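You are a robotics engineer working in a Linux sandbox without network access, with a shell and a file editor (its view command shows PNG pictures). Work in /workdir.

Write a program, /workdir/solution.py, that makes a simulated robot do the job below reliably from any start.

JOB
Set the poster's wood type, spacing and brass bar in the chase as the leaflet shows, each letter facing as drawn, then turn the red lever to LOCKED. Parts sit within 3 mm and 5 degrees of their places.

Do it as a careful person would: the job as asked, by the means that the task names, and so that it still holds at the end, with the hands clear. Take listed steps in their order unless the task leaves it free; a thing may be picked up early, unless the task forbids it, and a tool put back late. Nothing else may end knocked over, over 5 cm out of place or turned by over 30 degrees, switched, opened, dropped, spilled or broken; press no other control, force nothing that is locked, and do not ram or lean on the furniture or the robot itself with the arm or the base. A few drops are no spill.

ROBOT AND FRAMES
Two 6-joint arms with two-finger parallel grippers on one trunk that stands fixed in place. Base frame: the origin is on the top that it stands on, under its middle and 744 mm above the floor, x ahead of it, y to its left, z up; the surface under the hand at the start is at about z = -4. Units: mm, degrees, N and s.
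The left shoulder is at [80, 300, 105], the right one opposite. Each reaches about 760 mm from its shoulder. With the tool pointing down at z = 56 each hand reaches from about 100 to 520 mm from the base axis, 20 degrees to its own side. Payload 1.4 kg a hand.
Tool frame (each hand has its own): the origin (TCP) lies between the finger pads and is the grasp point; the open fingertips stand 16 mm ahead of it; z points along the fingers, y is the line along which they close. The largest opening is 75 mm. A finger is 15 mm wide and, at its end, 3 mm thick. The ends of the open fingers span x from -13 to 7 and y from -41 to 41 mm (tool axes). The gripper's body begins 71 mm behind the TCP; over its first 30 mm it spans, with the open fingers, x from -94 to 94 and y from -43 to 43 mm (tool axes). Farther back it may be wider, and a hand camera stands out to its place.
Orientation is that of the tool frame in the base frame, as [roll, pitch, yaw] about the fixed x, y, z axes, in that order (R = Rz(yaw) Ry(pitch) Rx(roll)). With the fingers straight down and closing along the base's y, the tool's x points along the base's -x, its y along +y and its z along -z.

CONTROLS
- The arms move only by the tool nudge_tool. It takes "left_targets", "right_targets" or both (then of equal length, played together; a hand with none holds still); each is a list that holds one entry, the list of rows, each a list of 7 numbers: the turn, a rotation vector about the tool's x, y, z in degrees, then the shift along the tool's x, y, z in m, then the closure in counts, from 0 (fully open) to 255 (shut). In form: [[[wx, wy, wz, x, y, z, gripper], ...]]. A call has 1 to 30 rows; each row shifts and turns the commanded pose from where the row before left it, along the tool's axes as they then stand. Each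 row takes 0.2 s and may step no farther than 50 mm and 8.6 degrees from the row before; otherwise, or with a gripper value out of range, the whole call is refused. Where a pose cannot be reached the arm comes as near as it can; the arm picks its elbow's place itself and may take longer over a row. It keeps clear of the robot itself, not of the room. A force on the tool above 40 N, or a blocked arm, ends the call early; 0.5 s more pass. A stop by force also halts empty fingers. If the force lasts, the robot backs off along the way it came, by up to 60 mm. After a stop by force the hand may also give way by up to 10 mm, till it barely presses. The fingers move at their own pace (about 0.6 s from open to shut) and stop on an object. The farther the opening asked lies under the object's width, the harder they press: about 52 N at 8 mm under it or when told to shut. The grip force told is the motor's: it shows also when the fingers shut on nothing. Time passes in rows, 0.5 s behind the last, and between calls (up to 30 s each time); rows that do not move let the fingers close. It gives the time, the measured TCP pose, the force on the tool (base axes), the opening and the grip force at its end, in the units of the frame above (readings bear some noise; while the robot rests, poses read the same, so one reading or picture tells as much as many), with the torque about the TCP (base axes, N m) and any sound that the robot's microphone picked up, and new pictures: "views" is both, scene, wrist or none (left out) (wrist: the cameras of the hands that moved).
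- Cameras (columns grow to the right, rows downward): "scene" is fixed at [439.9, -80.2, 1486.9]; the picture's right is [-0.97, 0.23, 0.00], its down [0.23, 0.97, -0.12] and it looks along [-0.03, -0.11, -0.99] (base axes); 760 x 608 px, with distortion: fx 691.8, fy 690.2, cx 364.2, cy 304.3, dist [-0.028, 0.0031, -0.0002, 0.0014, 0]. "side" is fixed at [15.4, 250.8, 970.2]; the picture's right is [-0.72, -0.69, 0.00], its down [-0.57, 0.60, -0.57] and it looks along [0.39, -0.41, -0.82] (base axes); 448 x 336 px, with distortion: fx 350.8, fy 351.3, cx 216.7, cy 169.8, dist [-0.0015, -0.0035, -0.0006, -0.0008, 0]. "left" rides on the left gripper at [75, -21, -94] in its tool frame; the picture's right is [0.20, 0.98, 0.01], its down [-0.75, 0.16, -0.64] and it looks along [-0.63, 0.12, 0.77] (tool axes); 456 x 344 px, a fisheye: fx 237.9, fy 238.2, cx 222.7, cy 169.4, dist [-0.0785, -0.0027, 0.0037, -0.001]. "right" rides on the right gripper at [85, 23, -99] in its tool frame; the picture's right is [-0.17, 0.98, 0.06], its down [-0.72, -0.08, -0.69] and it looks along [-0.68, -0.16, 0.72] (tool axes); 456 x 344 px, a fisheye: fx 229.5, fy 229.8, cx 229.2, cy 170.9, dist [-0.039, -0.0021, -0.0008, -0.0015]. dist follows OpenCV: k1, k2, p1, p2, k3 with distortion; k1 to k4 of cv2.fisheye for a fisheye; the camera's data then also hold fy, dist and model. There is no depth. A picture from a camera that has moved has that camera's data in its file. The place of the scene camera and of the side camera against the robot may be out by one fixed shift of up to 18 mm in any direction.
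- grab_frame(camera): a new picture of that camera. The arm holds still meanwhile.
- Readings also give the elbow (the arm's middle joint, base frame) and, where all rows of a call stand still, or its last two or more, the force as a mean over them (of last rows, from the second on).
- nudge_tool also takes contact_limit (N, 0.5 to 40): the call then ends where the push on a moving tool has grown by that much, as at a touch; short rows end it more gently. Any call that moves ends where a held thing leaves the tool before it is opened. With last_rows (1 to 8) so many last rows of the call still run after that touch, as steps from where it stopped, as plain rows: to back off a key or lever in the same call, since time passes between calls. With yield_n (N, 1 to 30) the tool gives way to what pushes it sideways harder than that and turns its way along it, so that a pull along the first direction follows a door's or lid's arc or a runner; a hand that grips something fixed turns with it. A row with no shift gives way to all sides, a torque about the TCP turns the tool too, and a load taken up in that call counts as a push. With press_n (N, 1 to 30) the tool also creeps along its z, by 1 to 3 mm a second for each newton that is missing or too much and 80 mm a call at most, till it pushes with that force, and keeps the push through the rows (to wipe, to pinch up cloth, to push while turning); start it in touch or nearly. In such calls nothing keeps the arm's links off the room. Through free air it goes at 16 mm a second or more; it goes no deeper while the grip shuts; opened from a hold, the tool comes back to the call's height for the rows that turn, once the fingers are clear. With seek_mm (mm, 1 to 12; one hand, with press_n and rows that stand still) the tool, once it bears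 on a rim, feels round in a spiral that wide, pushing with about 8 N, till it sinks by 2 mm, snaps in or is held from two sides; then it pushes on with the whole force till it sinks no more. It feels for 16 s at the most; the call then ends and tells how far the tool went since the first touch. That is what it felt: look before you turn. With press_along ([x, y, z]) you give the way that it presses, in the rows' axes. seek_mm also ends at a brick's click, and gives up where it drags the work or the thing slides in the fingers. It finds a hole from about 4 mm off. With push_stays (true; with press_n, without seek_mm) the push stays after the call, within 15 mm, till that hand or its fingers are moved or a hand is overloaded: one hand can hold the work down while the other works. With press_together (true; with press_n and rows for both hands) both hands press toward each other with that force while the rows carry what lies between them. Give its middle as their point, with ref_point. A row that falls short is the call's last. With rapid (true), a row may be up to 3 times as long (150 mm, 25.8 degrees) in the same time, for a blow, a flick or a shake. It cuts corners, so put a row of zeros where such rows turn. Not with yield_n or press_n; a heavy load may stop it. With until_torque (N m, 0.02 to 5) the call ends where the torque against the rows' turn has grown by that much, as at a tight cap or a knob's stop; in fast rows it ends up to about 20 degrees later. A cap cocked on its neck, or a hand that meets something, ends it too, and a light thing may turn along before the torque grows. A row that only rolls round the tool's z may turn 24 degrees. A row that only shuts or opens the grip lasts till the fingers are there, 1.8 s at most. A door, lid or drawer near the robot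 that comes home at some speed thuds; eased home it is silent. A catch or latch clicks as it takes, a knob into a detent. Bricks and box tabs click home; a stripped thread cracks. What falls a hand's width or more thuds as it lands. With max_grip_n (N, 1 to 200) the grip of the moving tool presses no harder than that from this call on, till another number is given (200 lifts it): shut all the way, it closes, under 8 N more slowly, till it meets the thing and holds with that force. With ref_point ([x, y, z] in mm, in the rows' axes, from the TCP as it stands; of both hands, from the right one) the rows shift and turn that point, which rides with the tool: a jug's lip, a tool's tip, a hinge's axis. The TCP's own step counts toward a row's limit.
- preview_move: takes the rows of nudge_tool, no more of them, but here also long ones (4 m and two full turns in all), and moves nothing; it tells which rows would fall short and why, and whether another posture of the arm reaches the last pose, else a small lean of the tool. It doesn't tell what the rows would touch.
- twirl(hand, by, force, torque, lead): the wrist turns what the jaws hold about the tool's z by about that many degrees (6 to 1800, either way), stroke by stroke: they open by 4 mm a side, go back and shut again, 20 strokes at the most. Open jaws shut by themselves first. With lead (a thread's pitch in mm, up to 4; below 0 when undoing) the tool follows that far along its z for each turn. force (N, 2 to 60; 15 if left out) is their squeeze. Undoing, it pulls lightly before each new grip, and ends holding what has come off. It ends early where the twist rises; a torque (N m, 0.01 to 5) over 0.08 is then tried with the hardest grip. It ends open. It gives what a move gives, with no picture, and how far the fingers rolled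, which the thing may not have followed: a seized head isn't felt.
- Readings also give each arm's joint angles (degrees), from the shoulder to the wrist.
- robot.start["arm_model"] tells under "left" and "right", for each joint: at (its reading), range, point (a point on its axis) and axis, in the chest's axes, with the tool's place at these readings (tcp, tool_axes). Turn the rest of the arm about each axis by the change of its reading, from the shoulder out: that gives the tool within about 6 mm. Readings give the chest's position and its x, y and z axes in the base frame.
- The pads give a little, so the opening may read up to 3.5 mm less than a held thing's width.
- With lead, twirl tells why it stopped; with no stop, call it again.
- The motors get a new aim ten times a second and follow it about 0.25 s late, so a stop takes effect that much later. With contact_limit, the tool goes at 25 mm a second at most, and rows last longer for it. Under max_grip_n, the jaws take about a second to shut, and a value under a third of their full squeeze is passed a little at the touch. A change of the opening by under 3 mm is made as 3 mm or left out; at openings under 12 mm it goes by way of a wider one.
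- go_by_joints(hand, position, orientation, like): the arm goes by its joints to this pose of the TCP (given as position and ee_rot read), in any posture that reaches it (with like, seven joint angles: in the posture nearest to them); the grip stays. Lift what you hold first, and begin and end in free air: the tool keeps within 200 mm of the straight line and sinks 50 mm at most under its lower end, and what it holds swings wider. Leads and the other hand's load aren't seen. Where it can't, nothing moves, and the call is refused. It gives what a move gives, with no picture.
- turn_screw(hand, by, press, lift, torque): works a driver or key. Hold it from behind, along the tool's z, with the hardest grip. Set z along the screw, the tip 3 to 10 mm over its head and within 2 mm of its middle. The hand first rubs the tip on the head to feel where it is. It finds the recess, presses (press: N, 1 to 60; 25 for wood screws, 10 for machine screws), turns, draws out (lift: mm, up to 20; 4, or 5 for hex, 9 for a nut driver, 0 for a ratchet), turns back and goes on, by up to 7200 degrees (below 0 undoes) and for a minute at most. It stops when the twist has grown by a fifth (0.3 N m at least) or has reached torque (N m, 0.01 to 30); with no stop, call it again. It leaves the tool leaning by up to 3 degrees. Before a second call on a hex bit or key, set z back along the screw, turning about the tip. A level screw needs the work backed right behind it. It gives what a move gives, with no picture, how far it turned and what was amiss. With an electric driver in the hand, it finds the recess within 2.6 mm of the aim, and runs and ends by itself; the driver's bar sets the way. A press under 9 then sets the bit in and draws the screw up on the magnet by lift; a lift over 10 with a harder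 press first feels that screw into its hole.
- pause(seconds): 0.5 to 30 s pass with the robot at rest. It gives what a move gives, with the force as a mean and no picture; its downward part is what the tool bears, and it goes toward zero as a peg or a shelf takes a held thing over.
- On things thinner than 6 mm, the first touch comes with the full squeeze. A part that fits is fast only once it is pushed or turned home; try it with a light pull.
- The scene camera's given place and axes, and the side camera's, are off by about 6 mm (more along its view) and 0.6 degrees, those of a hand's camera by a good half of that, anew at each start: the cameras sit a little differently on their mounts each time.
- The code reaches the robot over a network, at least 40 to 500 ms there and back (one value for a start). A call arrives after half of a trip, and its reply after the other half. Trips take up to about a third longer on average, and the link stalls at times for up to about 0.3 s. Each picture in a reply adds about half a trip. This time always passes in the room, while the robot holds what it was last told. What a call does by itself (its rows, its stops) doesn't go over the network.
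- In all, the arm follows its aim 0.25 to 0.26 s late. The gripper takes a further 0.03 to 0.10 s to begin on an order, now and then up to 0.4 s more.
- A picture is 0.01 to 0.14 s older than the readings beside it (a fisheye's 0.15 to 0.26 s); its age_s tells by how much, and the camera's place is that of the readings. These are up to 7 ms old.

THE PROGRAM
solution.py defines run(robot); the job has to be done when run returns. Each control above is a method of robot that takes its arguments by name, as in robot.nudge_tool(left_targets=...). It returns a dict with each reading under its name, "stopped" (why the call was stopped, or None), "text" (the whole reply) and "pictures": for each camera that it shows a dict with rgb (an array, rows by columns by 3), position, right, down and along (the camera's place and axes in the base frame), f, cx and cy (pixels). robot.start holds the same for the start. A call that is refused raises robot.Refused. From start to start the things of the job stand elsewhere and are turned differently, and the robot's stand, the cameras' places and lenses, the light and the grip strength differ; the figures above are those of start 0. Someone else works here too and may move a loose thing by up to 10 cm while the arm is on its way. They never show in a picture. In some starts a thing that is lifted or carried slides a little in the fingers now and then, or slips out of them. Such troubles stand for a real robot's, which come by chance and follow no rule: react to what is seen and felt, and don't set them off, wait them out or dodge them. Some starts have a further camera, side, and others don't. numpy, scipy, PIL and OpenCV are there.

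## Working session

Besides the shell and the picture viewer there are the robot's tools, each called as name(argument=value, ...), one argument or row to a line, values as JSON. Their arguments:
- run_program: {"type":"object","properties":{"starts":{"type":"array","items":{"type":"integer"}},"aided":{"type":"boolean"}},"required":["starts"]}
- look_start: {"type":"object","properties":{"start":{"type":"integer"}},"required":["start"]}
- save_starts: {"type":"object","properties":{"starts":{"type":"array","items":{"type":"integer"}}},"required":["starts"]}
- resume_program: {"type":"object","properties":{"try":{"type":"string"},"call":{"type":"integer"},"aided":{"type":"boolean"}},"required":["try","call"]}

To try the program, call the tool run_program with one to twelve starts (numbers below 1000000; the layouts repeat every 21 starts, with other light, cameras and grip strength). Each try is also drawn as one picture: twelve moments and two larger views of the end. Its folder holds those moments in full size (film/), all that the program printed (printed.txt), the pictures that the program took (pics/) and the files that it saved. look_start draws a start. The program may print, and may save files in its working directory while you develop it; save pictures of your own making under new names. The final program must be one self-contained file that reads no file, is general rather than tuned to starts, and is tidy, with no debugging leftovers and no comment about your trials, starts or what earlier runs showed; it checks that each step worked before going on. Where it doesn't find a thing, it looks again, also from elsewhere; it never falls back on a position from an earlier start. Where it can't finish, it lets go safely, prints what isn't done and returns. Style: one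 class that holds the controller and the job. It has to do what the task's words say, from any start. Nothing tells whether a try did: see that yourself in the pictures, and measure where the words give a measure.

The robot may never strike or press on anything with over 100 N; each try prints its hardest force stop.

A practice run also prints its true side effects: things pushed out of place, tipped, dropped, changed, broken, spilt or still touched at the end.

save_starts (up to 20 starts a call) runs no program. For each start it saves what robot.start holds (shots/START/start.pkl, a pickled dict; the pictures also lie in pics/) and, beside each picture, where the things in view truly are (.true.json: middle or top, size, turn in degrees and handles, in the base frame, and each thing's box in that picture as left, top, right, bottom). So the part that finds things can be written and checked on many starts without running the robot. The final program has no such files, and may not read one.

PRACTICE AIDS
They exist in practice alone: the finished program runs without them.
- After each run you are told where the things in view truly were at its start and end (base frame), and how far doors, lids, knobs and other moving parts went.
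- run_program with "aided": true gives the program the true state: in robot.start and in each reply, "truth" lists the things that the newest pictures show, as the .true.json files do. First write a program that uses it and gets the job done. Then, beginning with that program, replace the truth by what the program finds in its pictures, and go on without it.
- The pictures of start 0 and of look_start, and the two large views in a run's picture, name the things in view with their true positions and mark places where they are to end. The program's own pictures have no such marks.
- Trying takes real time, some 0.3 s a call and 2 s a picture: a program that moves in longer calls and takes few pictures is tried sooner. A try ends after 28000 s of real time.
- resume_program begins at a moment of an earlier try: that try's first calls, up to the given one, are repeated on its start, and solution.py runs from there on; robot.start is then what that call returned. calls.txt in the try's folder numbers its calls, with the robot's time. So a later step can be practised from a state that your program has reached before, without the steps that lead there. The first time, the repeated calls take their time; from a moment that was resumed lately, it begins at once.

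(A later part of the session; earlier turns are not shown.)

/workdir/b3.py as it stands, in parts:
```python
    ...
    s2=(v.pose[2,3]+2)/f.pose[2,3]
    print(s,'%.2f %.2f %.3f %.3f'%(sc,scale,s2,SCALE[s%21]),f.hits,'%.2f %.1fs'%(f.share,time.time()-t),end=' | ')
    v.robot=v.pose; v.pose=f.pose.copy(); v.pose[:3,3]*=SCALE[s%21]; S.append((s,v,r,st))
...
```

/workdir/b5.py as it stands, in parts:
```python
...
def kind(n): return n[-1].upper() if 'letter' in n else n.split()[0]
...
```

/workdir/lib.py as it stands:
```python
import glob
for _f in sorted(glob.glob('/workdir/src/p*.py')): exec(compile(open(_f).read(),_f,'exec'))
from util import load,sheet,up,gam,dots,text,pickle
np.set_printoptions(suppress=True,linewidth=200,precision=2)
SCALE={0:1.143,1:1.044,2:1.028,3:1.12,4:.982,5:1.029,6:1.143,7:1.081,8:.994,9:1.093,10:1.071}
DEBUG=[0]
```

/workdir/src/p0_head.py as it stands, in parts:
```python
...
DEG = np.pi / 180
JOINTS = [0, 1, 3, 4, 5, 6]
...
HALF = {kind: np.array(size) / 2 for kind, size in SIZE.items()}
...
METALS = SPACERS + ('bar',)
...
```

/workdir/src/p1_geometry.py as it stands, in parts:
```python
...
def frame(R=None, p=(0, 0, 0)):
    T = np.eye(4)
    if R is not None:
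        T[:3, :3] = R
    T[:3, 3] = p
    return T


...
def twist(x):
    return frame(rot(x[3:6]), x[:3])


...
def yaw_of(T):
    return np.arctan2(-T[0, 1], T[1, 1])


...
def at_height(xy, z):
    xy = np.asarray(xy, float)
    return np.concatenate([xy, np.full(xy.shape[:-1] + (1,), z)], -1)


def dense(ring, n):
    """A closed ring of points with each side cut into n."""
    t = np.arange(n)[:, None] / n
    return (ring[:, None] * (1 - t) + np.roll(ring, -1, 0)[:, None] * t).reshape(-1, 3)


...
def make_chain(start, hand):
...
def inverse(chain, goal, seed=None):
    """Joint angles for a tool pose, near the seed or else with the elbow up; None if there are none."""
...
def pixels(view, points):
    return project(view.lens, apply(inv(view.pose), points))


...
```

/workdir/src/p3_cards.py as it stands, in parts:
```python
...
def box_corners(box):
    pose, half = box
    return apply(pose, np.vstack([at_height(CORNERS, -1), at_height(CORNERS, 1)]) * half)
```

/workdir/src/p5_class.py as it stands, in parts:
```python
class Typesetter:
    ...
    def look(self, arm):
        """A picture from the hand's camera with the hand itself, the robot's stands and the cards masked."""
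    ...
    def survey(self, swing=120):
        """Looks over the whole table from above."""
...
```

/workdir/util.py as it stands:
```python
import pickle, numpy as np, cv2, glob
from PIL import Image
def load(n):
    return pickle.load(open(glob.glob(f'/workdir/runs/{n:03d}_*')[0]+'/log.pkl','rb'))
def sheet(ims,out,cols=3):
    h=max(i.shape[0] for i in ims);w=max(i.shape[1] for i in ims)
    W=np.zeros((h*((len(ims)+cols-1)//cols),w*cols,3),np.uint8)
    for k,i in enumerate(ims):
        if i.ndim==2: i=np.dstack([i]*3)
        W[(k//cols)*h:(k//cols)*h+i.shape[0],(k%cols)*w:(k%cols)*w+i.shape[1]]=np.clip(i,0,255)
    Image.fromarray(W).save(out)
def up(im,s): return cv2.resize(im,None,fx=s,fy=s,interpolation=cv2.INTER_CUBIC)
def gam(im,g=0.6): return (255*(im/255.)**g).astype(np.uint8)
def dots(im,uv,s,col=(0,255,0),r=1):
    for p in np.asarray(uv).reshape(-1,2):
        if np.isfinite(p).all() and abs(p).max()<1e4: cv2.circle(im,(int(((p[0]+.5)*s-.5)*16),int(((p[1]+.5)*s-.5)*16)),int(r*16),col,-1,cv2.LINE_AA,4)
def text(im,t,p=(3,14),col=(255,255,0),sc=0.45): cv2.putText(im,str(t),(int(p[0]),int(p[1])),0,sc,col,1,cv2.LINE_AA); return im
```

run_program(
  starts=[0,1,2,5],
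)

```text
start 0: the program ran to its end; ended at 252 s after 96 calls; force stops 0; side effects: none; picture: runs/007_start0/film.png
truly, at the start (base frame, mm): poster letter p middle [569.0, -585.0, 8.0], turned -178.0 degrees; poster letter r middle [349.0, 126.0, 8.0], turned -49.0 degrees; poster letter i middle [199.0, -48.0, 8.0], turned 46.0 degrees; poster letter n middle [587.0, -511.0, 8.0], turned -57.0 degrees; poster letter t middle [326.0, -387.0, 8.0], turned 172.0 degrees; narrow spacing block middle [466.0, 90.0, 4.0], turned 88.0 degrees; reglet strip middle [376.0, -614.0, 4.0], turned -130.0 degrees; poster letter f middle [301.0, 171.0, 8.0], turned 124.0 degrees; poster letter a middle [303.0, -45.0, 8.0], turned -178.0 degrees; poster letter i middle [141.0, -281.0, 8.0], turned -63.0 degrees; poster letter r middle [128.0, -483.0, 8.0], turned 111.0 degrees; wide spacing block middle [126.0, -18.0, 4.0], turned 0.0 degrees; reglet strip middle [380.0, -496.0, 4.0], turned 178.0 degrees; poster letter m middle [264.0, -391.0, 8.0], turned -76.0 degrees; poster letter a middle [220.0, -712.0, 8.0], turned 159.0 degrees; poster letter y middle [222.0, 56.0, 8.0], turned -136.0 degrees
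truly, at the end (base frame, mm): poster letter p middle [569.0, -585.0, 8.0], turned -178.0 degrees; poster letter r middle [349.0, 126.0, 8.0], turned -49.0 degrees; poster letter i middle [199.0, -48.0, 8.0], turned 46.0 degrees; poster letter n middle [587.0, -511.0, 8.0], turned -57.0 degrees; poster letter t middle [326.0, -387.0, 8.0], turned 172.0 degrees; narrow spacing block middle [466.0, 90.0, 4.0], turned 88.0 degrees; reglet strip middle [376.0, -614.0, 4.0], turned -130.0 degrees; poster letter f middle [301.0, 171.0, 8.0], turned 124.0 degrees; poster letter a middle [303.0, -45.0, 8.0], turned -178.0 degrees; poster letter i middle [141.0, -281.0, 8.0], turned -63.0 degrees; poster letter r middle [128.0, -483.0, 8.0], turned 111.0 degrees; wide spacing block middle [126.0, -18.0, 4.0], turned 0.0 degrees; reglet strip middle [380.0, -496.0, 4.0], turned 178.0 degrees; poster letter m middle [264.0, -391.0, 8.0], turned -76.0 degrees; poster letter a middle [220.0, -712.0, 8.0], turned 159.0 degrees; poster letter y middle [222.0, 56.0, 8.0], turned -136.0 degrees

start 1: the program ran to its end; ended at 199 s after 59 calls; force stops 0; side effects: none; picture: runs/007_start1/film.png
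truly, at the start (base frame, mm): poster letter p middle [390.0, -94.0, 2.0], turned -100.0 degrees; poster letter r middle [336.0, 200.0, 2.0], turned -78.0 degrees; poster letter i middle [455.0, -106.0, 2.0], turned -17.0 degrees; poster letter n middle [426.0, -559.0, 2.0], turned -166.0 degrees; poster letter t middle [226.0, 179.0, 2.0], turned 156.0 degrees; narrow spacing block middle [37.0, -127.0, -2.0], turned 74.0 degrees; reglet strip middle [337.0, 129.0, -2.0], turned 18.0 degrees; poster letter f middle [294.0, -486.0, 2.0], turned -144.0 degrees; poster letter a middle [192.0, 63.0, 2.0], turned 22.0 degrees; poster letter i middle [122.0, -379.0, 2.0], turned -128.0 degrees; poster letter r middle [323.0, -416.0, 2.0], turned -86.0 degrees; wide spacing block middle [221.0, -669.0, -2.0], turned 135.0 degrees; reglet strip middle [246.0, -589.0, -2.0], turned -4.0 degrees; poster letter m middle [412.0, -441.0, 2.0], turned -65.0 degrees; poster letter a middle [420.0, -379.0, 2.0], turned -87.0 degrees; poster letter y middle [332.0, -43.0, 2.0], turned -29.0 degrees
truly, at the end (base frame, mm): poster letter p middle [390.0, -94.0, 2.0], turned -100.0 degrees; poster letter r middle [336.0, 200.0, 2.0], turned -78.0 degrees; poster letter i middle [455.0, -106.0, 2.0], turned -17.0 degrees; poster letter n middle [426.0, -559.0, 2.0], turned -166.0 degrees; poster letter t middle [226.0, 179.0, 2.0], turned 156.0 degrees; narrow spacing block middle [37.0, -127.0, -2.0], turned 74.0 degrees; reglet strip middle [337.0, 129.0, -2.0], turned 18.0 degrees; poster letter f middle [294.0, -486.0, 2.0], turned -144.0 degrees; poster letter a middle [192.0, 63.0, 2.0], turned 22.0 degrees; poster letter i middle [122.0, -379.0, 2.0], turned -128.0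 degrees; poster letter r middle [323.0, -416.0, 2.0], turned -86.0 degrees; wide spacing block middle [221.0, -669.0, -2.0], turned 135.0 degrees; reglet strip middle [246.0, -589.0, -2.0], turned -4.0 degrees; poster letter m middle [412.0, -441.0, 2.0], turned -65.0 degrees; poster letter a middle [420.0, -379.0, 2.0], turned -87.0 degrees; poster letter y middle [332.0, -43.0, 2.0], turned -29.0 degrees
Traceback (most recent call last):
  File "solution.py", line 1087, in run
    try: job(d)
         ~~~^^^
  File "solution.py", line 1102, in job
    say('PART',p.kind,P(p.pose)); d.travel(arm,T); d.settle(arm,T); d.look(arm); n+=1
                                  ~~~~~~~~^^^^^^^
  File "solution.py", line 859, in travel
    self.follow(arm, self.route(arm, goal, margin))
                     ~~~~~~~~~~^^^^^^^^^^^^^^^^^^^
  File "solution.py", line 848, in route
    raise RuntimeError(f'no clear way for the {arm.hand} arm')
RuntimeError: no clear way for the right arm

start 2: the program ran to its end; ended at 199 s after 47 calls; force stops 0; side effects: none; picture: runs/007_start2/film.png
truly, at the start (base frame, mm): poster letter p middle [366.0, -21.0, 3.0], turned -17.0 degrees; poster letter r middle [254.0, -19.0, 3.0], turned 5.0 degrees; poster letter i middle [149.0, 443.0, 3.0], turned 165.0 degrees; poster letter n middle [82.0, -42.0, 3.0], turned 162.0 degrees; poster letter t middle [440.0, 325.0, 3.0], turned -166.0 degrees; narrow spacing block middle [425.0, 64.0, -1.0], turned -137.0 degrees; reglet strip middle [447.0, 439.0, -1.0], turned -90.0 degrees; poster letter f middle [127.0, 192.0, 3.0], turned -110.0 degrees; poster letter a middle [305.0, -265.0, 3.0], turned 49.0 degrees; poster letter i middle [320.0, 327.0, 3.0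], turned 178.0 degrees; poster letter r middle [499.0, 410.0, 3.0], turned -179.0 degrees; wide spacing block middle [341.0, 54.0, -1.0], turned 166.0 degrees; reglet strip middle [218.0, -139.0, -1.0], turned -151.0 degrees; poster letter m middle [336.0, 430.0, 3.0], turned 10.0 degrees; poster letter a middle [249.0, 47.0, 3.0], turned -125.0 degrees; poster letter y middle [305.0, 544.0, 3.0], turned 133.0 degrees
truly, at the end (base frame, mm): poster letter p middle [366.0, -21.0, 3.0], turned -17.0 degrees; poster letter r middle [254.0, -19.0, 3.0], turned 5.0 degrees; poster letter i middle [149.0, 443.0, 3.0], turned 165.0 degrees; poster letter n middle [82.0, -42.0, 3.0], turned 162.0 degrees; poster letter t middle [440.0, 325.0, 3.0], turned -166.0 degrees; narrow spacing block middle [425.0, 64.0, -1.0], turned -137.0 degrees; reglet strip middle [447.0, 439.0, -1.0], turned -90.0 degrees; poster letter f middle [127.0, 192.0, 3.0], turned -110.0 degrees; poster letter a middle [305.0, -265.0, 3.0], turned 49.0 degrees; poster letter i middle [320.0, 327.0, 3.0], turned 178.0 degrees; poster letter r middle [499.0, 410.0, 3.0], turned -179.0 degrees; wide spacing block middle [341.0, 54.0, -1.0], turned 166.0 degrees; reglet strip middle [218.0, -139.0, -1.0], turned -151.0 degrees; poster letter m middle [336.0, 430.0, 3.0], turned 10.0 degrees; poster letter a middle [249.0, 47.0, 3.0], turned -125.0 degrees; poster letter y middle [305.0, 544.0, 3.0], turned 133.0 degrees
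 "solution.py", line 1102, in job
    say('PART',p.kind,P(p.pose)); d.travel(arm,T); d.settle(arm,T); d.look(arm); n+=1
                                  ~~~~~~~~^^^^^^^
  File "solution.py", line 859, in travel
    self.follow(arm, self.route(arm, goal, margin))
    ~~~~~~~~~~~^^^^^^^^^^^^^^^^^^^^^^^^^^^^^^^^^^^^
  File "solution.py", line 1074, in follow
    try: super().follow(arm, path, touching, views)
         ~~~~~~~~~~~~~~^^^^^^^^^^^^^^^^^^^^^^^^^^^^
  File "solution.py", line 735, in follow
    raise RuntimeError(f'the {arm.hand} arm fell short')
RuntimeError: the left arm fell short

start 5: the program ran to its end; ended at 227 s after 73 calls; force stops 0; side effects: none; picture: runs/007_start5/film.png
truly, at the start (base frame, mm): poster letter p middle [96.0, -7.0, 11.0], turned 169.0 degrees; poster letter r middle [491.0, -328.0, 11.0], turned 8.0 degrees; poster letter i middle [396.0, -188.0, 11.0], turned -10.0 degrees; poster letter n middle [326.0, -281.0, 11.0], turned 63.0 degrees; poster letter t middle [267.0, -251.0, 11.0], turned 164.0 degrees; narrow spacing block middle [333.0, -196.0, 7.0], turned -168.0 degrees; reglet strip middle [267.0, -496.0, 7.0], turned -61.0 degrees; poster letter f middle [370.0, 145.0, 11.0], turned 136.0 degrees; poster letter a middle [397.0, -325.0, 11.0], turned -65.0 degrees; poster letter i middle [184.0, 66.0, 11.0], turned 150.0 degrees; poster letter r middle [220.0, 246.0, 11.0], turned 46.0 degrees; wide spacing block middle [210.0, 168.0, 7.0], turned 178.0 degrees; reglet strip middle [340.0, -479.0, 7.0], turned 96.0 degrees; poster letter m middle [314.0, -339.0, 11.0], turned 47.0 degrees; poster letter a middle [191.0, 332.0, 11.0], turned -161.0 degrees; poster letter y middle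 [37.0, 132.0, 11.0], turned -148.0 degrees
truly, at the end (base frame, mm): poster letter p middle [96.0, -7.0, 11.0], turned 169.0 degrees; poster letter r middle [491.0, -328.0, 11.0], turned 8.0 degrees; poster letter i middle [396.0, -188.0, 11.0], turned -10.0 degrees; poster letter n middle [326.0, -281.0, 11.0], turned 63.0 degrees; poster letter t middle [267.0, -251.0, 11.0], turned 164.0 degrees; narrow spacing block middle [333.0, -196.0, 7.0], turned -168.0 degrees; reglet strip middle [267.0, -496.0, 7.0], turned -61.0 degrees; poster letter f middle [370.0, 145.0, 11.0], turned 136.0 degrees; poster letter a middle [397.0, -325.0, 11.0], turned -65.0 degrees; poster letter i middle [184.0, 66.0, 11.0], turned 150.0 degrees; poster letter r middle [220.0, 246.0, 11.0], turned 46.0 degrees; wide spacing block middle [210.0, 168.0, 7.0], turned 178.0 degrees; reglet strip middle [340.0, -479.0, 7.0], turned 96.0 degrees; poster letter m middle [314.0, -339.0, 11.0], turned 47.0 degrees; poster letter a middle [191.0, 332.0, 11.0], turned -161.0 degrees; poster letter y middle [37.0, 132.0, 11.0], turned -148.0 degrees
Traceback (most recent call last):
  File "solution.py", line 1087, in run
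    try: job(d)
         ~~~^^^
  File "solution.py", line 1102, in job
    say('PART',p.kind,P(p.pose)); d.travel(arm,T); d.settle(arm,T); d.look(arm); n+=1
                                  ~~~~~~~~^^^^^^^
  File "solution.py", line 859, in travel
    self.follow(arm, self.route(arm, goal, margin))
                     ~~~~~~~~~~^^^^^^^^^^^^^^^^^^^
  File "solution.py", line 848, in route
    raise RuntimeError(f'no clear way for the {arm.hand} arm')
RuntimeError: no clear way for the right arm
```

```bash
cd /workdir; for s in 0 1 2 5; do echo == $s; grep -E "cal (left|right) 7|take_in|time|GO" runs/007_start$s/log.txt | sed -E 's/\([^)]*\)//g' | cut -c1-220; done; grep -E "edges" runs/007_start2/log.txt | cut -c1-120 | head -30; tail -42 runs/007_start2/log.txt | grep -E "mv|PART" | cut -c1-330 | tail -12
```

```text
== 0
19   cal right 7 [ 33.85 -25.28 -10.28] [-0.08 -0.47  0.14  0.03  0.32 -1.05  4.1  -0.83 -2.37 -0.01 -0.24 -0.24] 1.1364
35   cal left 7 [ 18.98 -24.66  -0.9 ] [ 0.82 -0.37  0.79  0.05  0.51 -0.64  1.8  -0.33  0.8   0.19 -0.11  0.24] 1.1418
39   take_in 19 gone new bar P F reglet reglet Y T A M R A 9 N I R I narrow narrow wide
66 GO 1.0999999999999943 [ 0.3  0.2 -0.3]
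93 GO 1.0 [-0.1 -0.2  0.8]
96 time 204 in calls 129 sim 251.9
== 1
18   cal right 7 [-13.61  -9.07  -0.46] [-0.56 -0.64  0.24  0.03  0.39 -0.74 -2.33  0.56  2.01  0.05 -0.03 -0.39] 1.0337
34   cal left 7 [ 3.65 -3.2   1.04] [ 0.06 -0.4   0.49  0.04  0.48  0.79  0.34 -1.39 -1.83  0.1  -0.12  0.36] 1.0388
38   take_in 28 gone new bar F reglet P Y reglet T A R A N M I R I wide wide narrow narrow wide wide wide wide wide wide narrow wide wide
    raise RuntimeError
RuntimeError: no clear way for the right arm
59 time 194 in calls 105 sim 198.5
== 2
19   cal left 7 [-6.82  1.87  3.9 ] [ 0.49  0.11  1.22  0.01 -0.1   0.18  0.76 -0.7  -1.31  0.13 -0.21 -0.09] 1.0207
35   cal right 7 [-16.68   3.39   1.23] [-0.72 -0.29  0.09  0.07 -0.08  0.11 -2.94 -1.69 -4.96  0.03 -0.11 -0.  ] 1.0170
39   take_in 20 gone new bar F reglet A Y A reglet T P R N M I I wide narrow narrow wide wide wide
    raise RuntimeError
RuntimeError: the left arm fell short
47 time 189 in calls 102 sim 198.6
== 5
18   cal right 7 [ 23.84 -20.45  -9.6 ] [ 0.14 -0.7   0.35  0.04  0.31  0.23 -0.1   1.06 -0.35 -0.02 -0.05  0.16] 1.0257
35   cal left 7 [ 33.77 -16.89  -4.31] [ 0.68 -0.26  0.03  0.02  0.31  0.26  2.17 -0.32  2.03 -0.03 -0.06  0.1 ] 1.0274
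39   take_in 16 gone new T F Y M A reglet reglet R N A 9 I R I narrow wide
    raise RuntimeError
RuntimeError: no clear way for the right arm
73 time 210 in calls 118 sim 226.8
3    edges chase_edges 268 0.94 [ 2.76  7.12 23.21] [ 0.31 -0.07  0.8 ]
6    edges finger_edges 70 0.80 [-1.37  2.38  0.2 ] [ 0.01  0.26 -0.01]
6    edges chase_edges 205 0.99 [ 2.89 -8.42  4.11] [ 0.03 -0.37 -0.54]
8    edges finger_edges 72 0.82 [-0.86  2.47  0.08] [0.02 0.08 0.07]
8    edges chase_edges 210 0.85 [ -6.91 -11.25   9.7 ] [-0.26  0.25  0.32]
10    edges finger_edges 77 0.88 [-1.27  2.39  0.21] [-0.04  0.24  0.12]
10    edges chase_edges 229 0.99 [ 1.98 -6.71 12.64] [ 0.11 -0.05  0.1 ]
13    edges finger_edges 78 0.89 [-1.1   2.12  0.16] [-0.16  0.17 -0.02]
13    edges chase_edges 175 1.00 [ 0.74 -3.64 -0.32] [-0.57 -0.2  -0.13]
15    edges finger_edges 62 0.70 [-0.36  2.23  0.1 ] [-0.1  -0.13  0.08]
15    edges chase_edges 228 0.87 [1.01 2.43 0.23] [ 0.37 -0.09  0.05]
17    edges finger_edges 77 0.88 [-0.78  1.95  0.02] [-0.25  0.05  0.05]
17    edges chase_edges 212 0.88 [-0.97  0.55 -1.59] [-0.27  0.28 -0.2 ]
19    edges finger_edges 70 0.80 [-0.99  2.76 -0.08] [0.11 0.13 0.13]
19    edges chase_edges 201 0.97 [0.65 1.28 0.73] [-0.05 -0.13 -0.07]
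23    edges finger_edges 75 0.85 [-2.    1.88  1.14] [-0.02 -0.33 -0.14]
23    edges chase_edges 259 0.96 [  9.85 -14.     4.31] [-1.64 -1.91 -0.66]
25    edges finger_edges 78 0.89 [-2.04  1.8   1.13] [-0.07 -0.32 -0.17]
25    edges chase_edges 254 0.97 [-10.13  -1.95   9.96] [-0.41  1.23  0.26]
27    edges finger_edges 75 0.85 [-2.23  1.72  1.22] [-0.09 -0.24 -0.15]
27    edges chase_edges 271 0.97 [  3.16 -12.42  10.81] [-0.31 -0.17 -0.07]
29    edges finger_edges 69 0.78 [-2.09  1.87  1.04] [-0.05 -0.31 -0.17]
29    edges chase_edges 277 0.97 [-1.09 -0.54 -0.41] [-0.15  0.19 -0.07]
31    edges finger_edges 77 0.88 [-2.11  1.7   1.24] [-0.1  -0.28 -0.12]
31    edges chase_edges 228 0.96 [-0.13 -0.2  -0.23] [ 0.22  0.08 -0.04]
33    edges finger_edges 78 0.89 [-2.19  1.75  1.16] [-0.08 -0.26 -0.14]
33    edges chase_edges 277 0.98 [-0.41  1.11 -0.85] [ 0.13 -0.03 -0.02]
35    edges finger_edges 69 0.78 [-2.31  1.87  1.12] [-0.03 -0.21 -0.19]
35    edges chase_edges 242 0.90 [-0.91  0.62 -0.11] [ 0.02  0.11 -0.19]
38       mv l 1  (-412.9 319.7 127.9 y122.2 t0.9) [ 0.45 -0.19  1.54] dq [ 0.03 -0.37  0.04  0.02 -0.    0.14] bias [-0.07 -0.13 -0.24  0.17 -0.06 -0.02] w 75.0 [-0.8, -0.2, -3.2] 
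39 PART F (-188.8 -17.3 8.5 y-106.8 t0.2)
40       mv l 30  (-180.2 -15.8 70.5 y-101.0 t1.2) [8.19 1.27 8.55] dq [-4.21 -0.46 -1.88  1.13 -0.14  1.32] bias [ 4.13  0.33  1.65 -0.96  0.08 -1.33] w 75.0 [2.5, 0.2, 1.2]  left hand out of reach, approached as far as the arm can: row 30 (row 30: the arm would meet the robot's body; short by 12.0 mm and 5.0 degrees)
41       mv l 2  (-180.7 -15.9 70.2 y-101.2 t1.2) [8.08 1.42 8.25] dq [-4.2  -0.5  -1.79  1.08 -0.14  1.33] bias [ 8.34  0.83  3.44 -2.04  0.23 -2.67] w 75.0 [1.4, -0.8, 1.2]  left hand out of reach, approached as far as the arm can: row 1 (row 1: the arm would meet the robot's body; short by 8.0 mm and 3.0 degrees)
42       mv l 2  (-180.6 -16.1 70.2 y-101.6 t1.2) [8.2  1.22 8.24] dq [-4.14 -0.49 -1.8   1.07 -0.16  1.  ] bias [12.48  1.32  5.23 -3.11  0.38 -3.67] w 75.0 [0.0, 0.1, 0.8]  left hand out of reach, approached as far as the arm can: row 1 (row 1: the arm would meet the robot's body; short by 5.0 mm and 2.0 degrees)
43       mv l 2  (-180.6 -16.1 70.2 y-101.6 t1.2) [8.2  1.22 8.24] dq [-4.14 -0.49 -1.8   1.07 -0.16  1.  ] bias [16.61  1.82  7.03 -4.18  0.54 -4.67] w 75.0 [1.5, -1.2, -0.1]  left hand out of reach, approached as far as the arm can: row 1 (row 1: the arm would meet the robot's body; short by 5.0 mm and 3.0 degrees)
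44       mv l 2  (-180.6 -16.1 70.2 y-101.6 t1.2) [8.2  1.22 8.24] dq [-4.14 -0.49 -1.8   1.07 -0.16  1.  ] bias [20.75  2.31  8.83 -5.26  0.7  -5.67] w 75.0 [0.8, -0.7, 1.1]  left hand out of reach, approached as far as the arm can: row 1 (row 1: the arm would meet the robot's body; short by 6.0 mm and 3.0 degrees)
45       mv l 2  (-180.6 -16.1 70.2 y-101.6 t1.2) [8.2  1.22 8.24] dq [-4.14 -0.49 -1.8   1.07 -0.16  1.  ] bias [24.89  2.8  10.62 -6.33  0.85 -6.67] w 75.0 [1.3, 0.0, -0.2]  left hand out of reach, approached as far as the arm can: row 1 (row 1: the arm would meet the robot's body; short by 5.0 mm and 3.0 degrees)
46       mv l 2  (-180.6 -16.1 70.2 y-101.6 t1.2) [0. 0. 0.] dq [0. 0. 0. 0. 0. 0.] bias [24.89  2.8  10.62 -6.33  0.85 -6.67] w 75.0 [0.5, -0.5, 0.3] 
46 PART reglet (-66.0 -328.0 4.6 y31.9 t0.4)
47       mv l 19  (-25.8 -320.6 94.0 y-148.2 t1.2) [40.2   7.39 32.04] dq [ -4.68   3.33 -13.23   8.87   0.59  -4.77] bias [0. 0. 0. 0. 0. 0.] w 75.0 [-1.6, 5.0, -1.8] 
    say('PART',p.kind,P(p.pose)); d.travel(arm,T); d.settle(arm,T); d.look(arm); n+=1
```

```bash
cd /workdir && cat >> lib.py <<'E'
def P(T): return '(%.1f %.1f %.1f y%.1f t%.1f)' % (*T[:3, 3], yaw_of(T) / DEG, np.arccos(min(abs(T[2, 2]), 1)) / DEG)
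_R={}
def runlog(run):
    if run not in _R: _R.clear(); _R[run]=pickle.load(open(f'/workdir/runs/{run}/log.pkl','rb'))
    return _R[run]
def reply(run,n):
    out=dict(runlog(run)[1][n-1][2]); out['pictures']={k:{**p,'rgb':cv2.imdecode(p['rgb'],1)} for k,p in out.get('pictures',{}).items()}; return out
class Off(Typesetter):
    def __init__(s): pass
    def follow(s,*a,**k): pass
    def park(s,*a,**k): pass
def state(run,i):
    """controller state at look i, its arm and the view (hand views only)"""
    start,C,V=runlog(run); n,hand,snap=V[i]; d=Off(); vars(d).update(pickle.loads(snap)); r=reply(run,n)
    d.robot=Record(start=start,grab_frame=lambda camera:r,preview_move=lambda **k:dict(text='')); d.reading=r
    if hand=='scene': return d,None,None
    arm=[a for a in d.arms if a.hand==hand][0]; return d,arm,d.look(arm)
def show(v,parts=(),s=1,hid=True):
    im=np.clip(v.image*190,0,255).astype(np.uint8)
    if hid: im[v.hidden]=im[v.hidden]*[.6,.8,.6]+[0,30,0]
    im=up(im,s) if s!=1 else im
    for p in parts:
        c=box_corners((p.pose,HALF[p.kind]*v.scale)); uv=(pixels(v,dense(c[4:],6))+.5)*s-.5
        cv2.polylines(im,[(uv*16).astype(np.int32)],True,(0,0,255),1,cv2.LINE_AA,4); text(im,p.kind[:3],uv.max(0),(255,0,0))
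    return im
E
cat > b8.py <<'E'
from lib import *
ims=[]
for run in ('007_start1','007_start5'):
    i=[k for k,v in enumerate(runlog(run)[2]) if v[1]=='scene'][-1]; d,_,_=state(run,i); d2=state(run,i+1)[0]
    def ti(v):
        im=show(v,d2.loose); cv2.polylines(im,[pixels(v,at_height(d.table,0)).astype(np.int32)],True,(255,0,255)); ims.append(im)
    d.take_in=ti; d.survey()
sheet(ims,'v/a.png',2)
ims=[]
for run in ('007_start0',):
    for i in range(16,len(runlog(run)[2])):
        d,arm,v=state(run,i); ims.append(show(v,d.loose)[:280])
sheet(ims[:12],'v/b.png',4)
E
python3 b8.py; grep -E "mv|PART" runs/007_start0/log.txt | sed -n '40,62p' | cut -c1-200
```

```text
45       mv r 1  (-0.5 -260.4 61.8 y-8.2 t0.4) [ 1.02 -0.53 -0.2 ] dq [ 0.09 -0.    0.02 -0.32  0.22  0.36] bias [-0.02 -0.08  0.45 -0.22 -0.06 -0.17] w 74.9 [1.1, 0.2, 0.4] 
46       mv r 2  (-0.4 -260.2 61.8 y-8.2 t0.3) [0.01 0.11 0.01] dq [-0.02  0.03 -0.05  0.06 -0.09 -0.02] bias [ 0.   -0.11  0.5  -0.28  0.03 -0.15] w 74.9 [0.7, 0.1, 0.6] 
46 PART reglet (-18.7 -375.7 5.0 y43.9 t1.4)
47       mv r 16  (-19.6 -375.8 63.4 y-136.0 t0.4) [-1.31 -0.43  1.43] dq [-0.03 -0.24  0.02  0.09  0.36 -0.05] bias [ 0.04  0.14  0.48 -0.37 -0.33 -0.1 ] w 74.9 [-3.8, 5.5, -1.5] 
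48       mv r 1  (-18.1 -376.3 62.3 y-136.2 t0.4) [ 0.6  -0.6   0.27] dq [-0.11  0.08 -0.15 -0.05 -0.34 -0.05] bias [ 0.15  0.05  0.63 -0.32  0.01 -0.05] w 74.9 [-0.9, 2.0, -1.3] 
49       mv r 2  (-18.2 -376.3 62.3 y-136.3 t0.3) [-0.1   0.02  0.02] dq [-0.    0.08 -0.14  0.16  0.02  0.1 ] bias [ 0.15 -0.03  0.77 -0.48 -0.01 -0.14] w 74.9 [-0.7, 2.1, -0.7] 
49 PART Y (-99.9 304.2 9.6 y-141.7 t0.8)
50       mv r 24  (-100.7 303.2 61.0 y38.4 t0.5) [-2.33 -0.03 -1.01] dq [ 0.13 -0.12  0.47 -0.2  -0.43 -0.22] bias [ 0.02  0.09  0.3  -0.28  0.42  0.08] w 74.9 [0.3, 0.2, 1.0] 
51       mv r 1  (-100.1 302.5 60.8 y38.2 t0.6) [-0.17 -1.64 -1.16] dq [ 0.09 -0.04  0.35  0.01  0.5   0.21] bias [-0.07  0.12 -0.05 -0.29 -0.08 -0.13] w 74.9 [-2.2, -4.9, -1.5] 
52       mv r 1  (-99.1 305.5 62.2 y38.5 t0.2) [2.02 0.64 0.21] dq [-0.17  0.2  -0.41  0.01  0.04 -0.16] bias [ 0.1  -0.08  0.36 -0.3  -0.12  0.03] w 74.9 [-0.3, 0.9, 0.6] 
53       mv r 1  (-101.3 302.6 59.1 y38.3 t0.6) [-1.2  -1.62 -2.89] dq [-0.    0.19  0.46 -0.03 -0.07  0.01] bias [ 0.1  -0.27 -0.1  -0.27 -0.06  0.01] w 74.9 [1.0, 3.3, 1.1] 
54       mv r 1  (-99.8 304.1 62.9 y38.2 t0.1) [ 0.29 -0.12  0.94] dq [-0.01 -0.07 -0.12  0.13  0.11  0.06] bias [ 0.1  -0.2   0.03 -0.4  -0.17 -0.05] w 74.9 [-1.3, -2.1, -2.1] 
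55       mv r 2  (-99.8 304.3 63.3 y38.2 t0.2) [0.01 0.2  0.37] dq [-0.01 -0.1   0.06 -0.09 -0.05 -0.01] bias [ 0.11 -0.1  -0.03 -0.31 -0.11 -0.03] w 74.9 [0.2, -0.1, -0.8] 
55 PART T (-43.8 -143.9 9.6 y164.9 t0.6)
56       mv r 16  (-43.1 -145.2 61.2 y-14.8 t0.4) [ 0.68 -1.36 -0.81] dq [ 0.03  0.1   0.05 -0.34  0.32 -0.26] bias [ 0.08 -0.2  -0.08  0.03 -0.43  0.23] w 74.9 [2.7, -0.4, 0.6] 
57       mv r 1  (-43.3 -143.2 61.8 y-15.5 t0.2) [ 0.47  0.69 -0.16] dq [-0.03  0.02  0.   -0.05 -0.23  0.37] bias [ 0.11 -0.22 -0.08  0.08 -0.2  -0.15] w 74.9 [1.5, 0.3, -0.1] 
58       mv r 2  (-43.2 -143.3 61.7 y-15.5 t0.2) [ 0.09 -0.11 -0.1 ] dq [-0.01  0.03 -0.01 -0.02 -0.   -0.01] bias [ 0.12 -0.25 -0.07  0.1  -0.2  -0.14] w 74.9 [1.2, 0.7, -1.1] 
58 PART narrow (-245.3 -296.6 5.2 y107.1 t0.2)
59       mv r 9  (-244.7 -292.8 63.6 y-72.7 t0.1) [0.61 3.75 1.55] dq [ 0.32 -0.82  0.61  0.22  0.11  0.16] bias [-0.2   0.56 -0.68 -0.13 -0.32 -0.3 ] w 74.9 [0.6, -0.8, 0.9] 
60       mv r 1  (-245.1 -298.2 61.0 y-72.8 t0.4) [ 0.18 -1.65 -1.02] dq [-0.23  0.53 -0.38 -0.01 -0.4  -0.28] bias [ 0.02  0.03 -0.3  -0.12  0.08 -0.01] w 74.9 [-0.8, 3.1, -1.7] 
61       mv r 1  (-245.7 -298.0 61.6 y-72.8 t0.4) [ 0.65 -1.29 -0.43] dq [ 0.04 -0.04  0.08 -0.41 -0.14 -0.22] bias [-0.02  0.07 -0.38  0.29  0.22  0.2 ] w 74.9 [0.6, -3.0, 1.1] 
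62       mv r 1  (-246.6 -294.2 62.3 y-73.2 t0.6) [-1.13  2.34  0.27] dq [-0.15  0.04  0.    0.58  0.06  0.21] bias [ 0.13  0.03 -0.38 -0.29  0.16 -0.  ] w 74.9 [-1.4, 0.7, -0.9] 
63       mv r 1  (-243.6 -298.1 62.7 y-72.8 t0.4) [ 1.85 -1.51  0.68] dq [ 0.24  0.01 -0.24 -0.14 -0.12  0.12] bias [-0.11  0.02 -0.14 -0.14  0.28 -0.12] w 74.9 [-0.1, 0.8, -1.5] 
```

View /workdir/v/a.png

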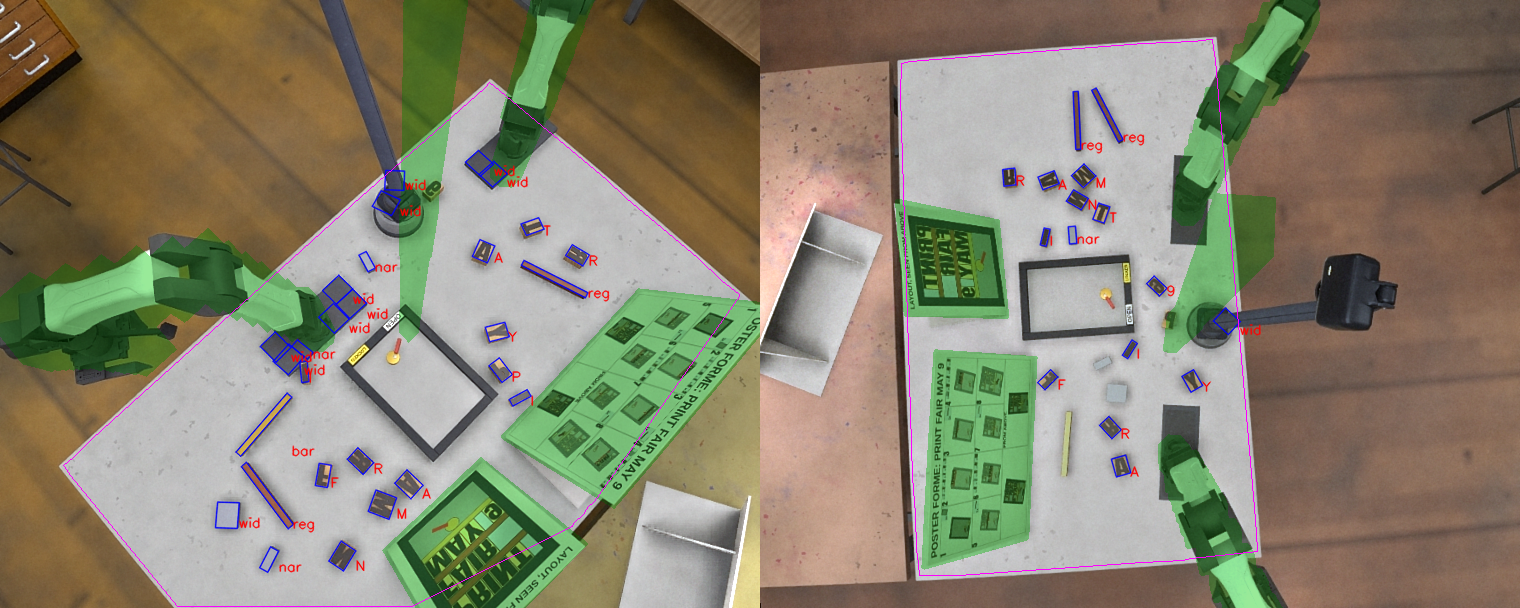

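View /workdir/v/b.png

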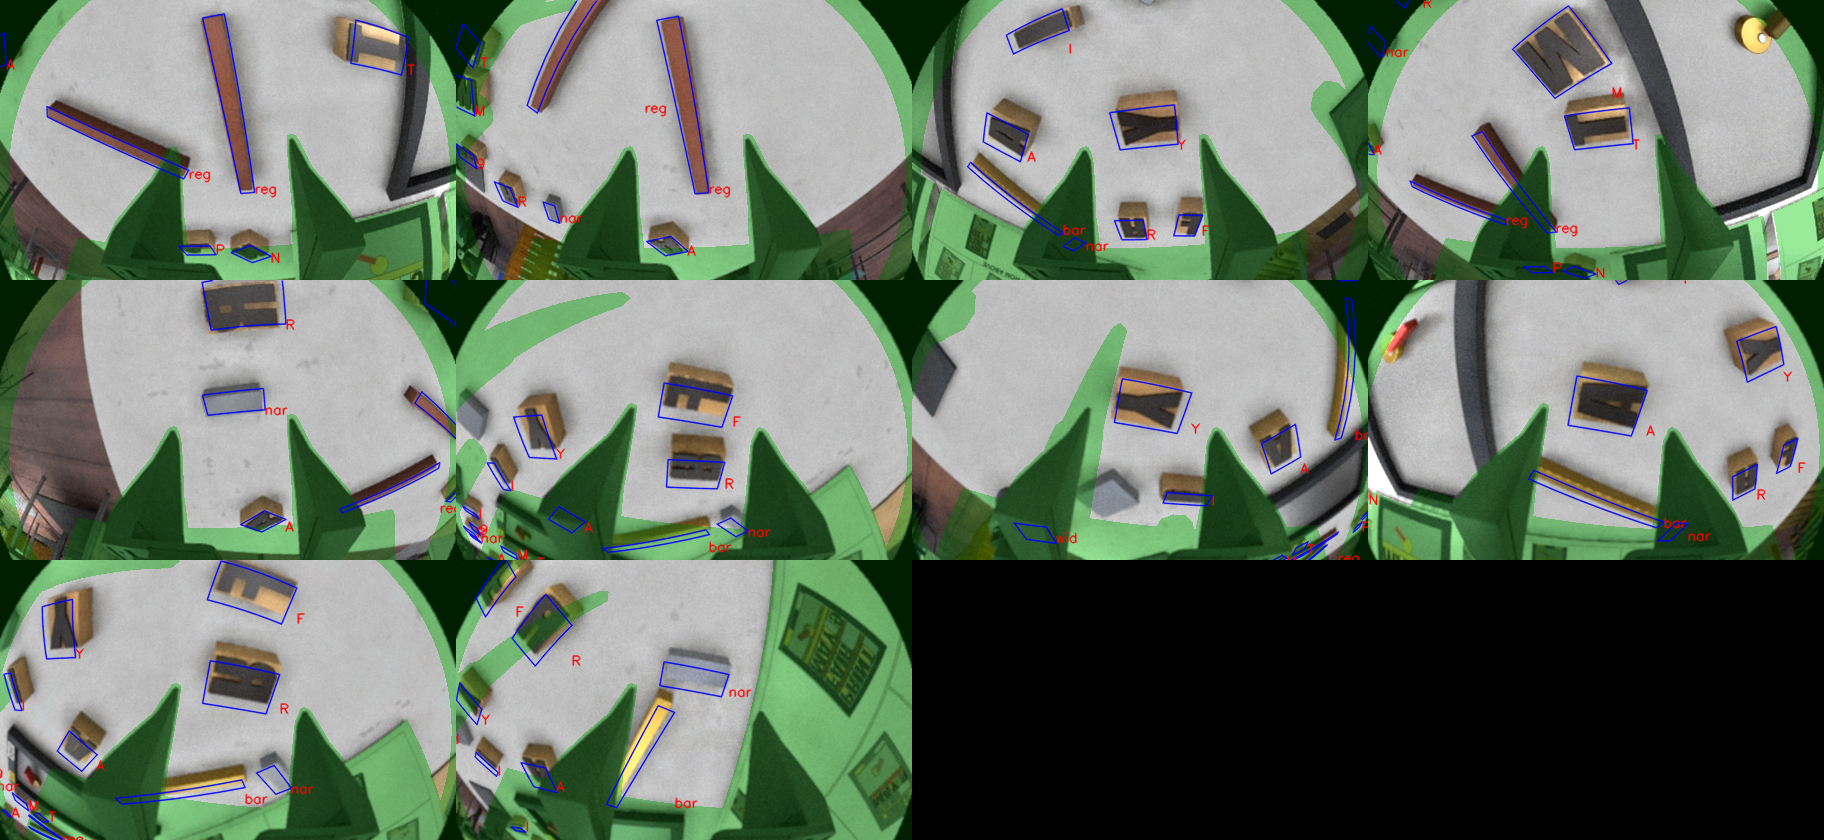

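```bash
cd /workdir && cat > b9.py <<'E'
from lib import *
import sys
def track(run):
    start,C,V=runlog(run); out={}
    rp=lambda r,h:frame(Rotation.from_euler('xyz',r[h+'_ee_rot'],degrees=True).as_matrix(),r[h+'_position'])
    for h in('left','right'):
        ch=make_chain(start,h); aim=rp(start,h); D=[]; q0=inverse(ch,aim,np.radians(start[h+'_joint angles'])[JOINTS]); qa=q0
        for i,(n,k,r) in enumerate(C):
            if n=='go_by_joints' and k['hand']==h: break
            if n!='nudge_tool' or h+'_targets' not in k: continue
            if 'out of reach' in r['text'] or r['stopped']: break
            A=[qa]
            for row in k[h+'_targets'][0]:
                aim=aim@twist(np.r_[np.array(row[3:6])*1000,np.radians(row[:3])]); qa=inverse(ch,aim,qa); A.append(qa)
            q=inverse(ch,rp(r,h),qa); D.append((np.degrees(A),np.degrees(q0),np.degrees(q),i+1)); q0=q
        out[h]=D
    return out
if __name__=='__main__':
  for run in sys.argv[1:]:
    for h,D in track(run).items():
        print(run,h,len(D))
        for name,sel in (('still',lambda A,d,j:len(A)==3 and abs(A[-1,j]-A[-2,j])<1e-3 and abs(d)>.12),('short',lambda A,d,j:len(A)==2 and abs(d)>.12),('long',lambda A,d,j:len(A)>4 and abs(A[-1,j]-A[-2,j])>.5)):
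            o=''
            for j in range(6):
                X=np.array([(np.sign(q[j]-q0[j] if len(A)<4 else A[-1,j]-A[-2,j]),A[-1,j]-q[j]) for A,q0,q,_ in D if sel(A,q[j]-q0[j],j)])
                if len(X)<4 or abs(X[:,0].mean())==1: o+=' '*19+'| '; continue
                c=np.polyfit(X[:,0],X[:,1],1); o+='%5.2f %5.2f %4.2f %2d| '%(*c,(np.polyval(c,X[:,0])-X[:,1]).std(),len(X))
            if o.strip(' |'): print('  %5s'%name,o)
E
python3 b9.py 007_start0 007_start5; cat > b10.py <<'E'
from lib import *
run='007_start5'
i=[k for k,v in enumerate(runlog(run)[2]) if v[1]=='scene'][-1]; d,_,_=state(run,i); d.survey()
seen=[]
for seed,pk,f in DEBUG[1:]:
    if f and f[0].kind in METALS and not any(norm(np.subtract(seed,s))<15 for s in seen): seen.append(seed); print(seed,'%.1f'%pk,f[0].kind,'%.2f %.2f'%(f[0].misfit,f[0].hue_misfit),f[0].d.colours[2],P(f[0].pose))
E
python3 b10.py
```

```text
007_start0 left 42
  short  0.18 -0.05 0.14  8|  0.68  0.26 0.30  8|  0.53 -0.67 0.37 10|  0.22  0.12 0.29  9|  0.29  0.13 0.15 10|  0.24 -0.07 0.09  8| 
   long  0.21 -0.04 0.17 12|  0.82  0.25 0.20 12|  0.60 -0.53 0.47 14|  0.32  0.09 0.38 14|  0.53 -0.01 0.07  8|  0.37 -0.08 0.25 13| 
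007_start0 right 45
  short  0.26  0.04 0.08 10|  0.57 -0.02 0.18  8|  0.43 -0.00 0.33 15|  0.21 -0.11 0.26 14|  0.32  0.04 0.17 17|  0.25 -0.03 0.14 13| 
   long  0.28  0.08 0.13 14|  0.69  0.07 0.17 11|  0.55 -0.13 0.46 11|  0.21 -0.09 0.31  5|  0.45 -0.01 0.11  6|  0.36  0.08 0.19 13| 
007_start5 left 18
   long  0.25  0.04 0.09  7|  0.68 -0.08 0.13  9|                    |  0.44 -0.12 0.02  4|  0.48  0.03 0.16  6|  0.51  0.02 0.11  7| 
007_start5 right 53
  still                    |                    |  0.14 -0.02 0.39  4|                    |                    |                    | 
  short  0.25 -0.04 0.17 15|  0.63  0.02 0.20 13|  0.47 -0.37 0.35 16|  0.30  0.05 0.20 17|  0.27  0.15 0.15 18|  0.24 -0.26 0.16 18| 
   long  0.29  0.02 0.14 16|  0.54  0.15 0.26  8|  0.53 -0.22 0.41 14|  0.37 -0.14 0.17  4|  0.44  0.08 0.10  7|  0.38 -0.07 0.16 15| 
(353, 396) 2.0 wide 0.34 0.32 [0.88 0.93 0.95] (-78.9 220.6 4.6 y174.0 t0.2)
(341, 364) 1.8 narrow 0.70 0.76 [0.88 0.91 0.92] (-49.5 149.8 4.6 y110.2 t0.1)
(312, 237) 1.6 narrow 0.20 0.23 [0.79 0.84 0.86] (-0.3 -147.0 4.6 y1.0 t0.5)
(471, 326) 1.5 wide 0.29 0.31 [0.35 0.37 0.42] (-343.3 80.8 4.6 y133.0 t0.1)
```

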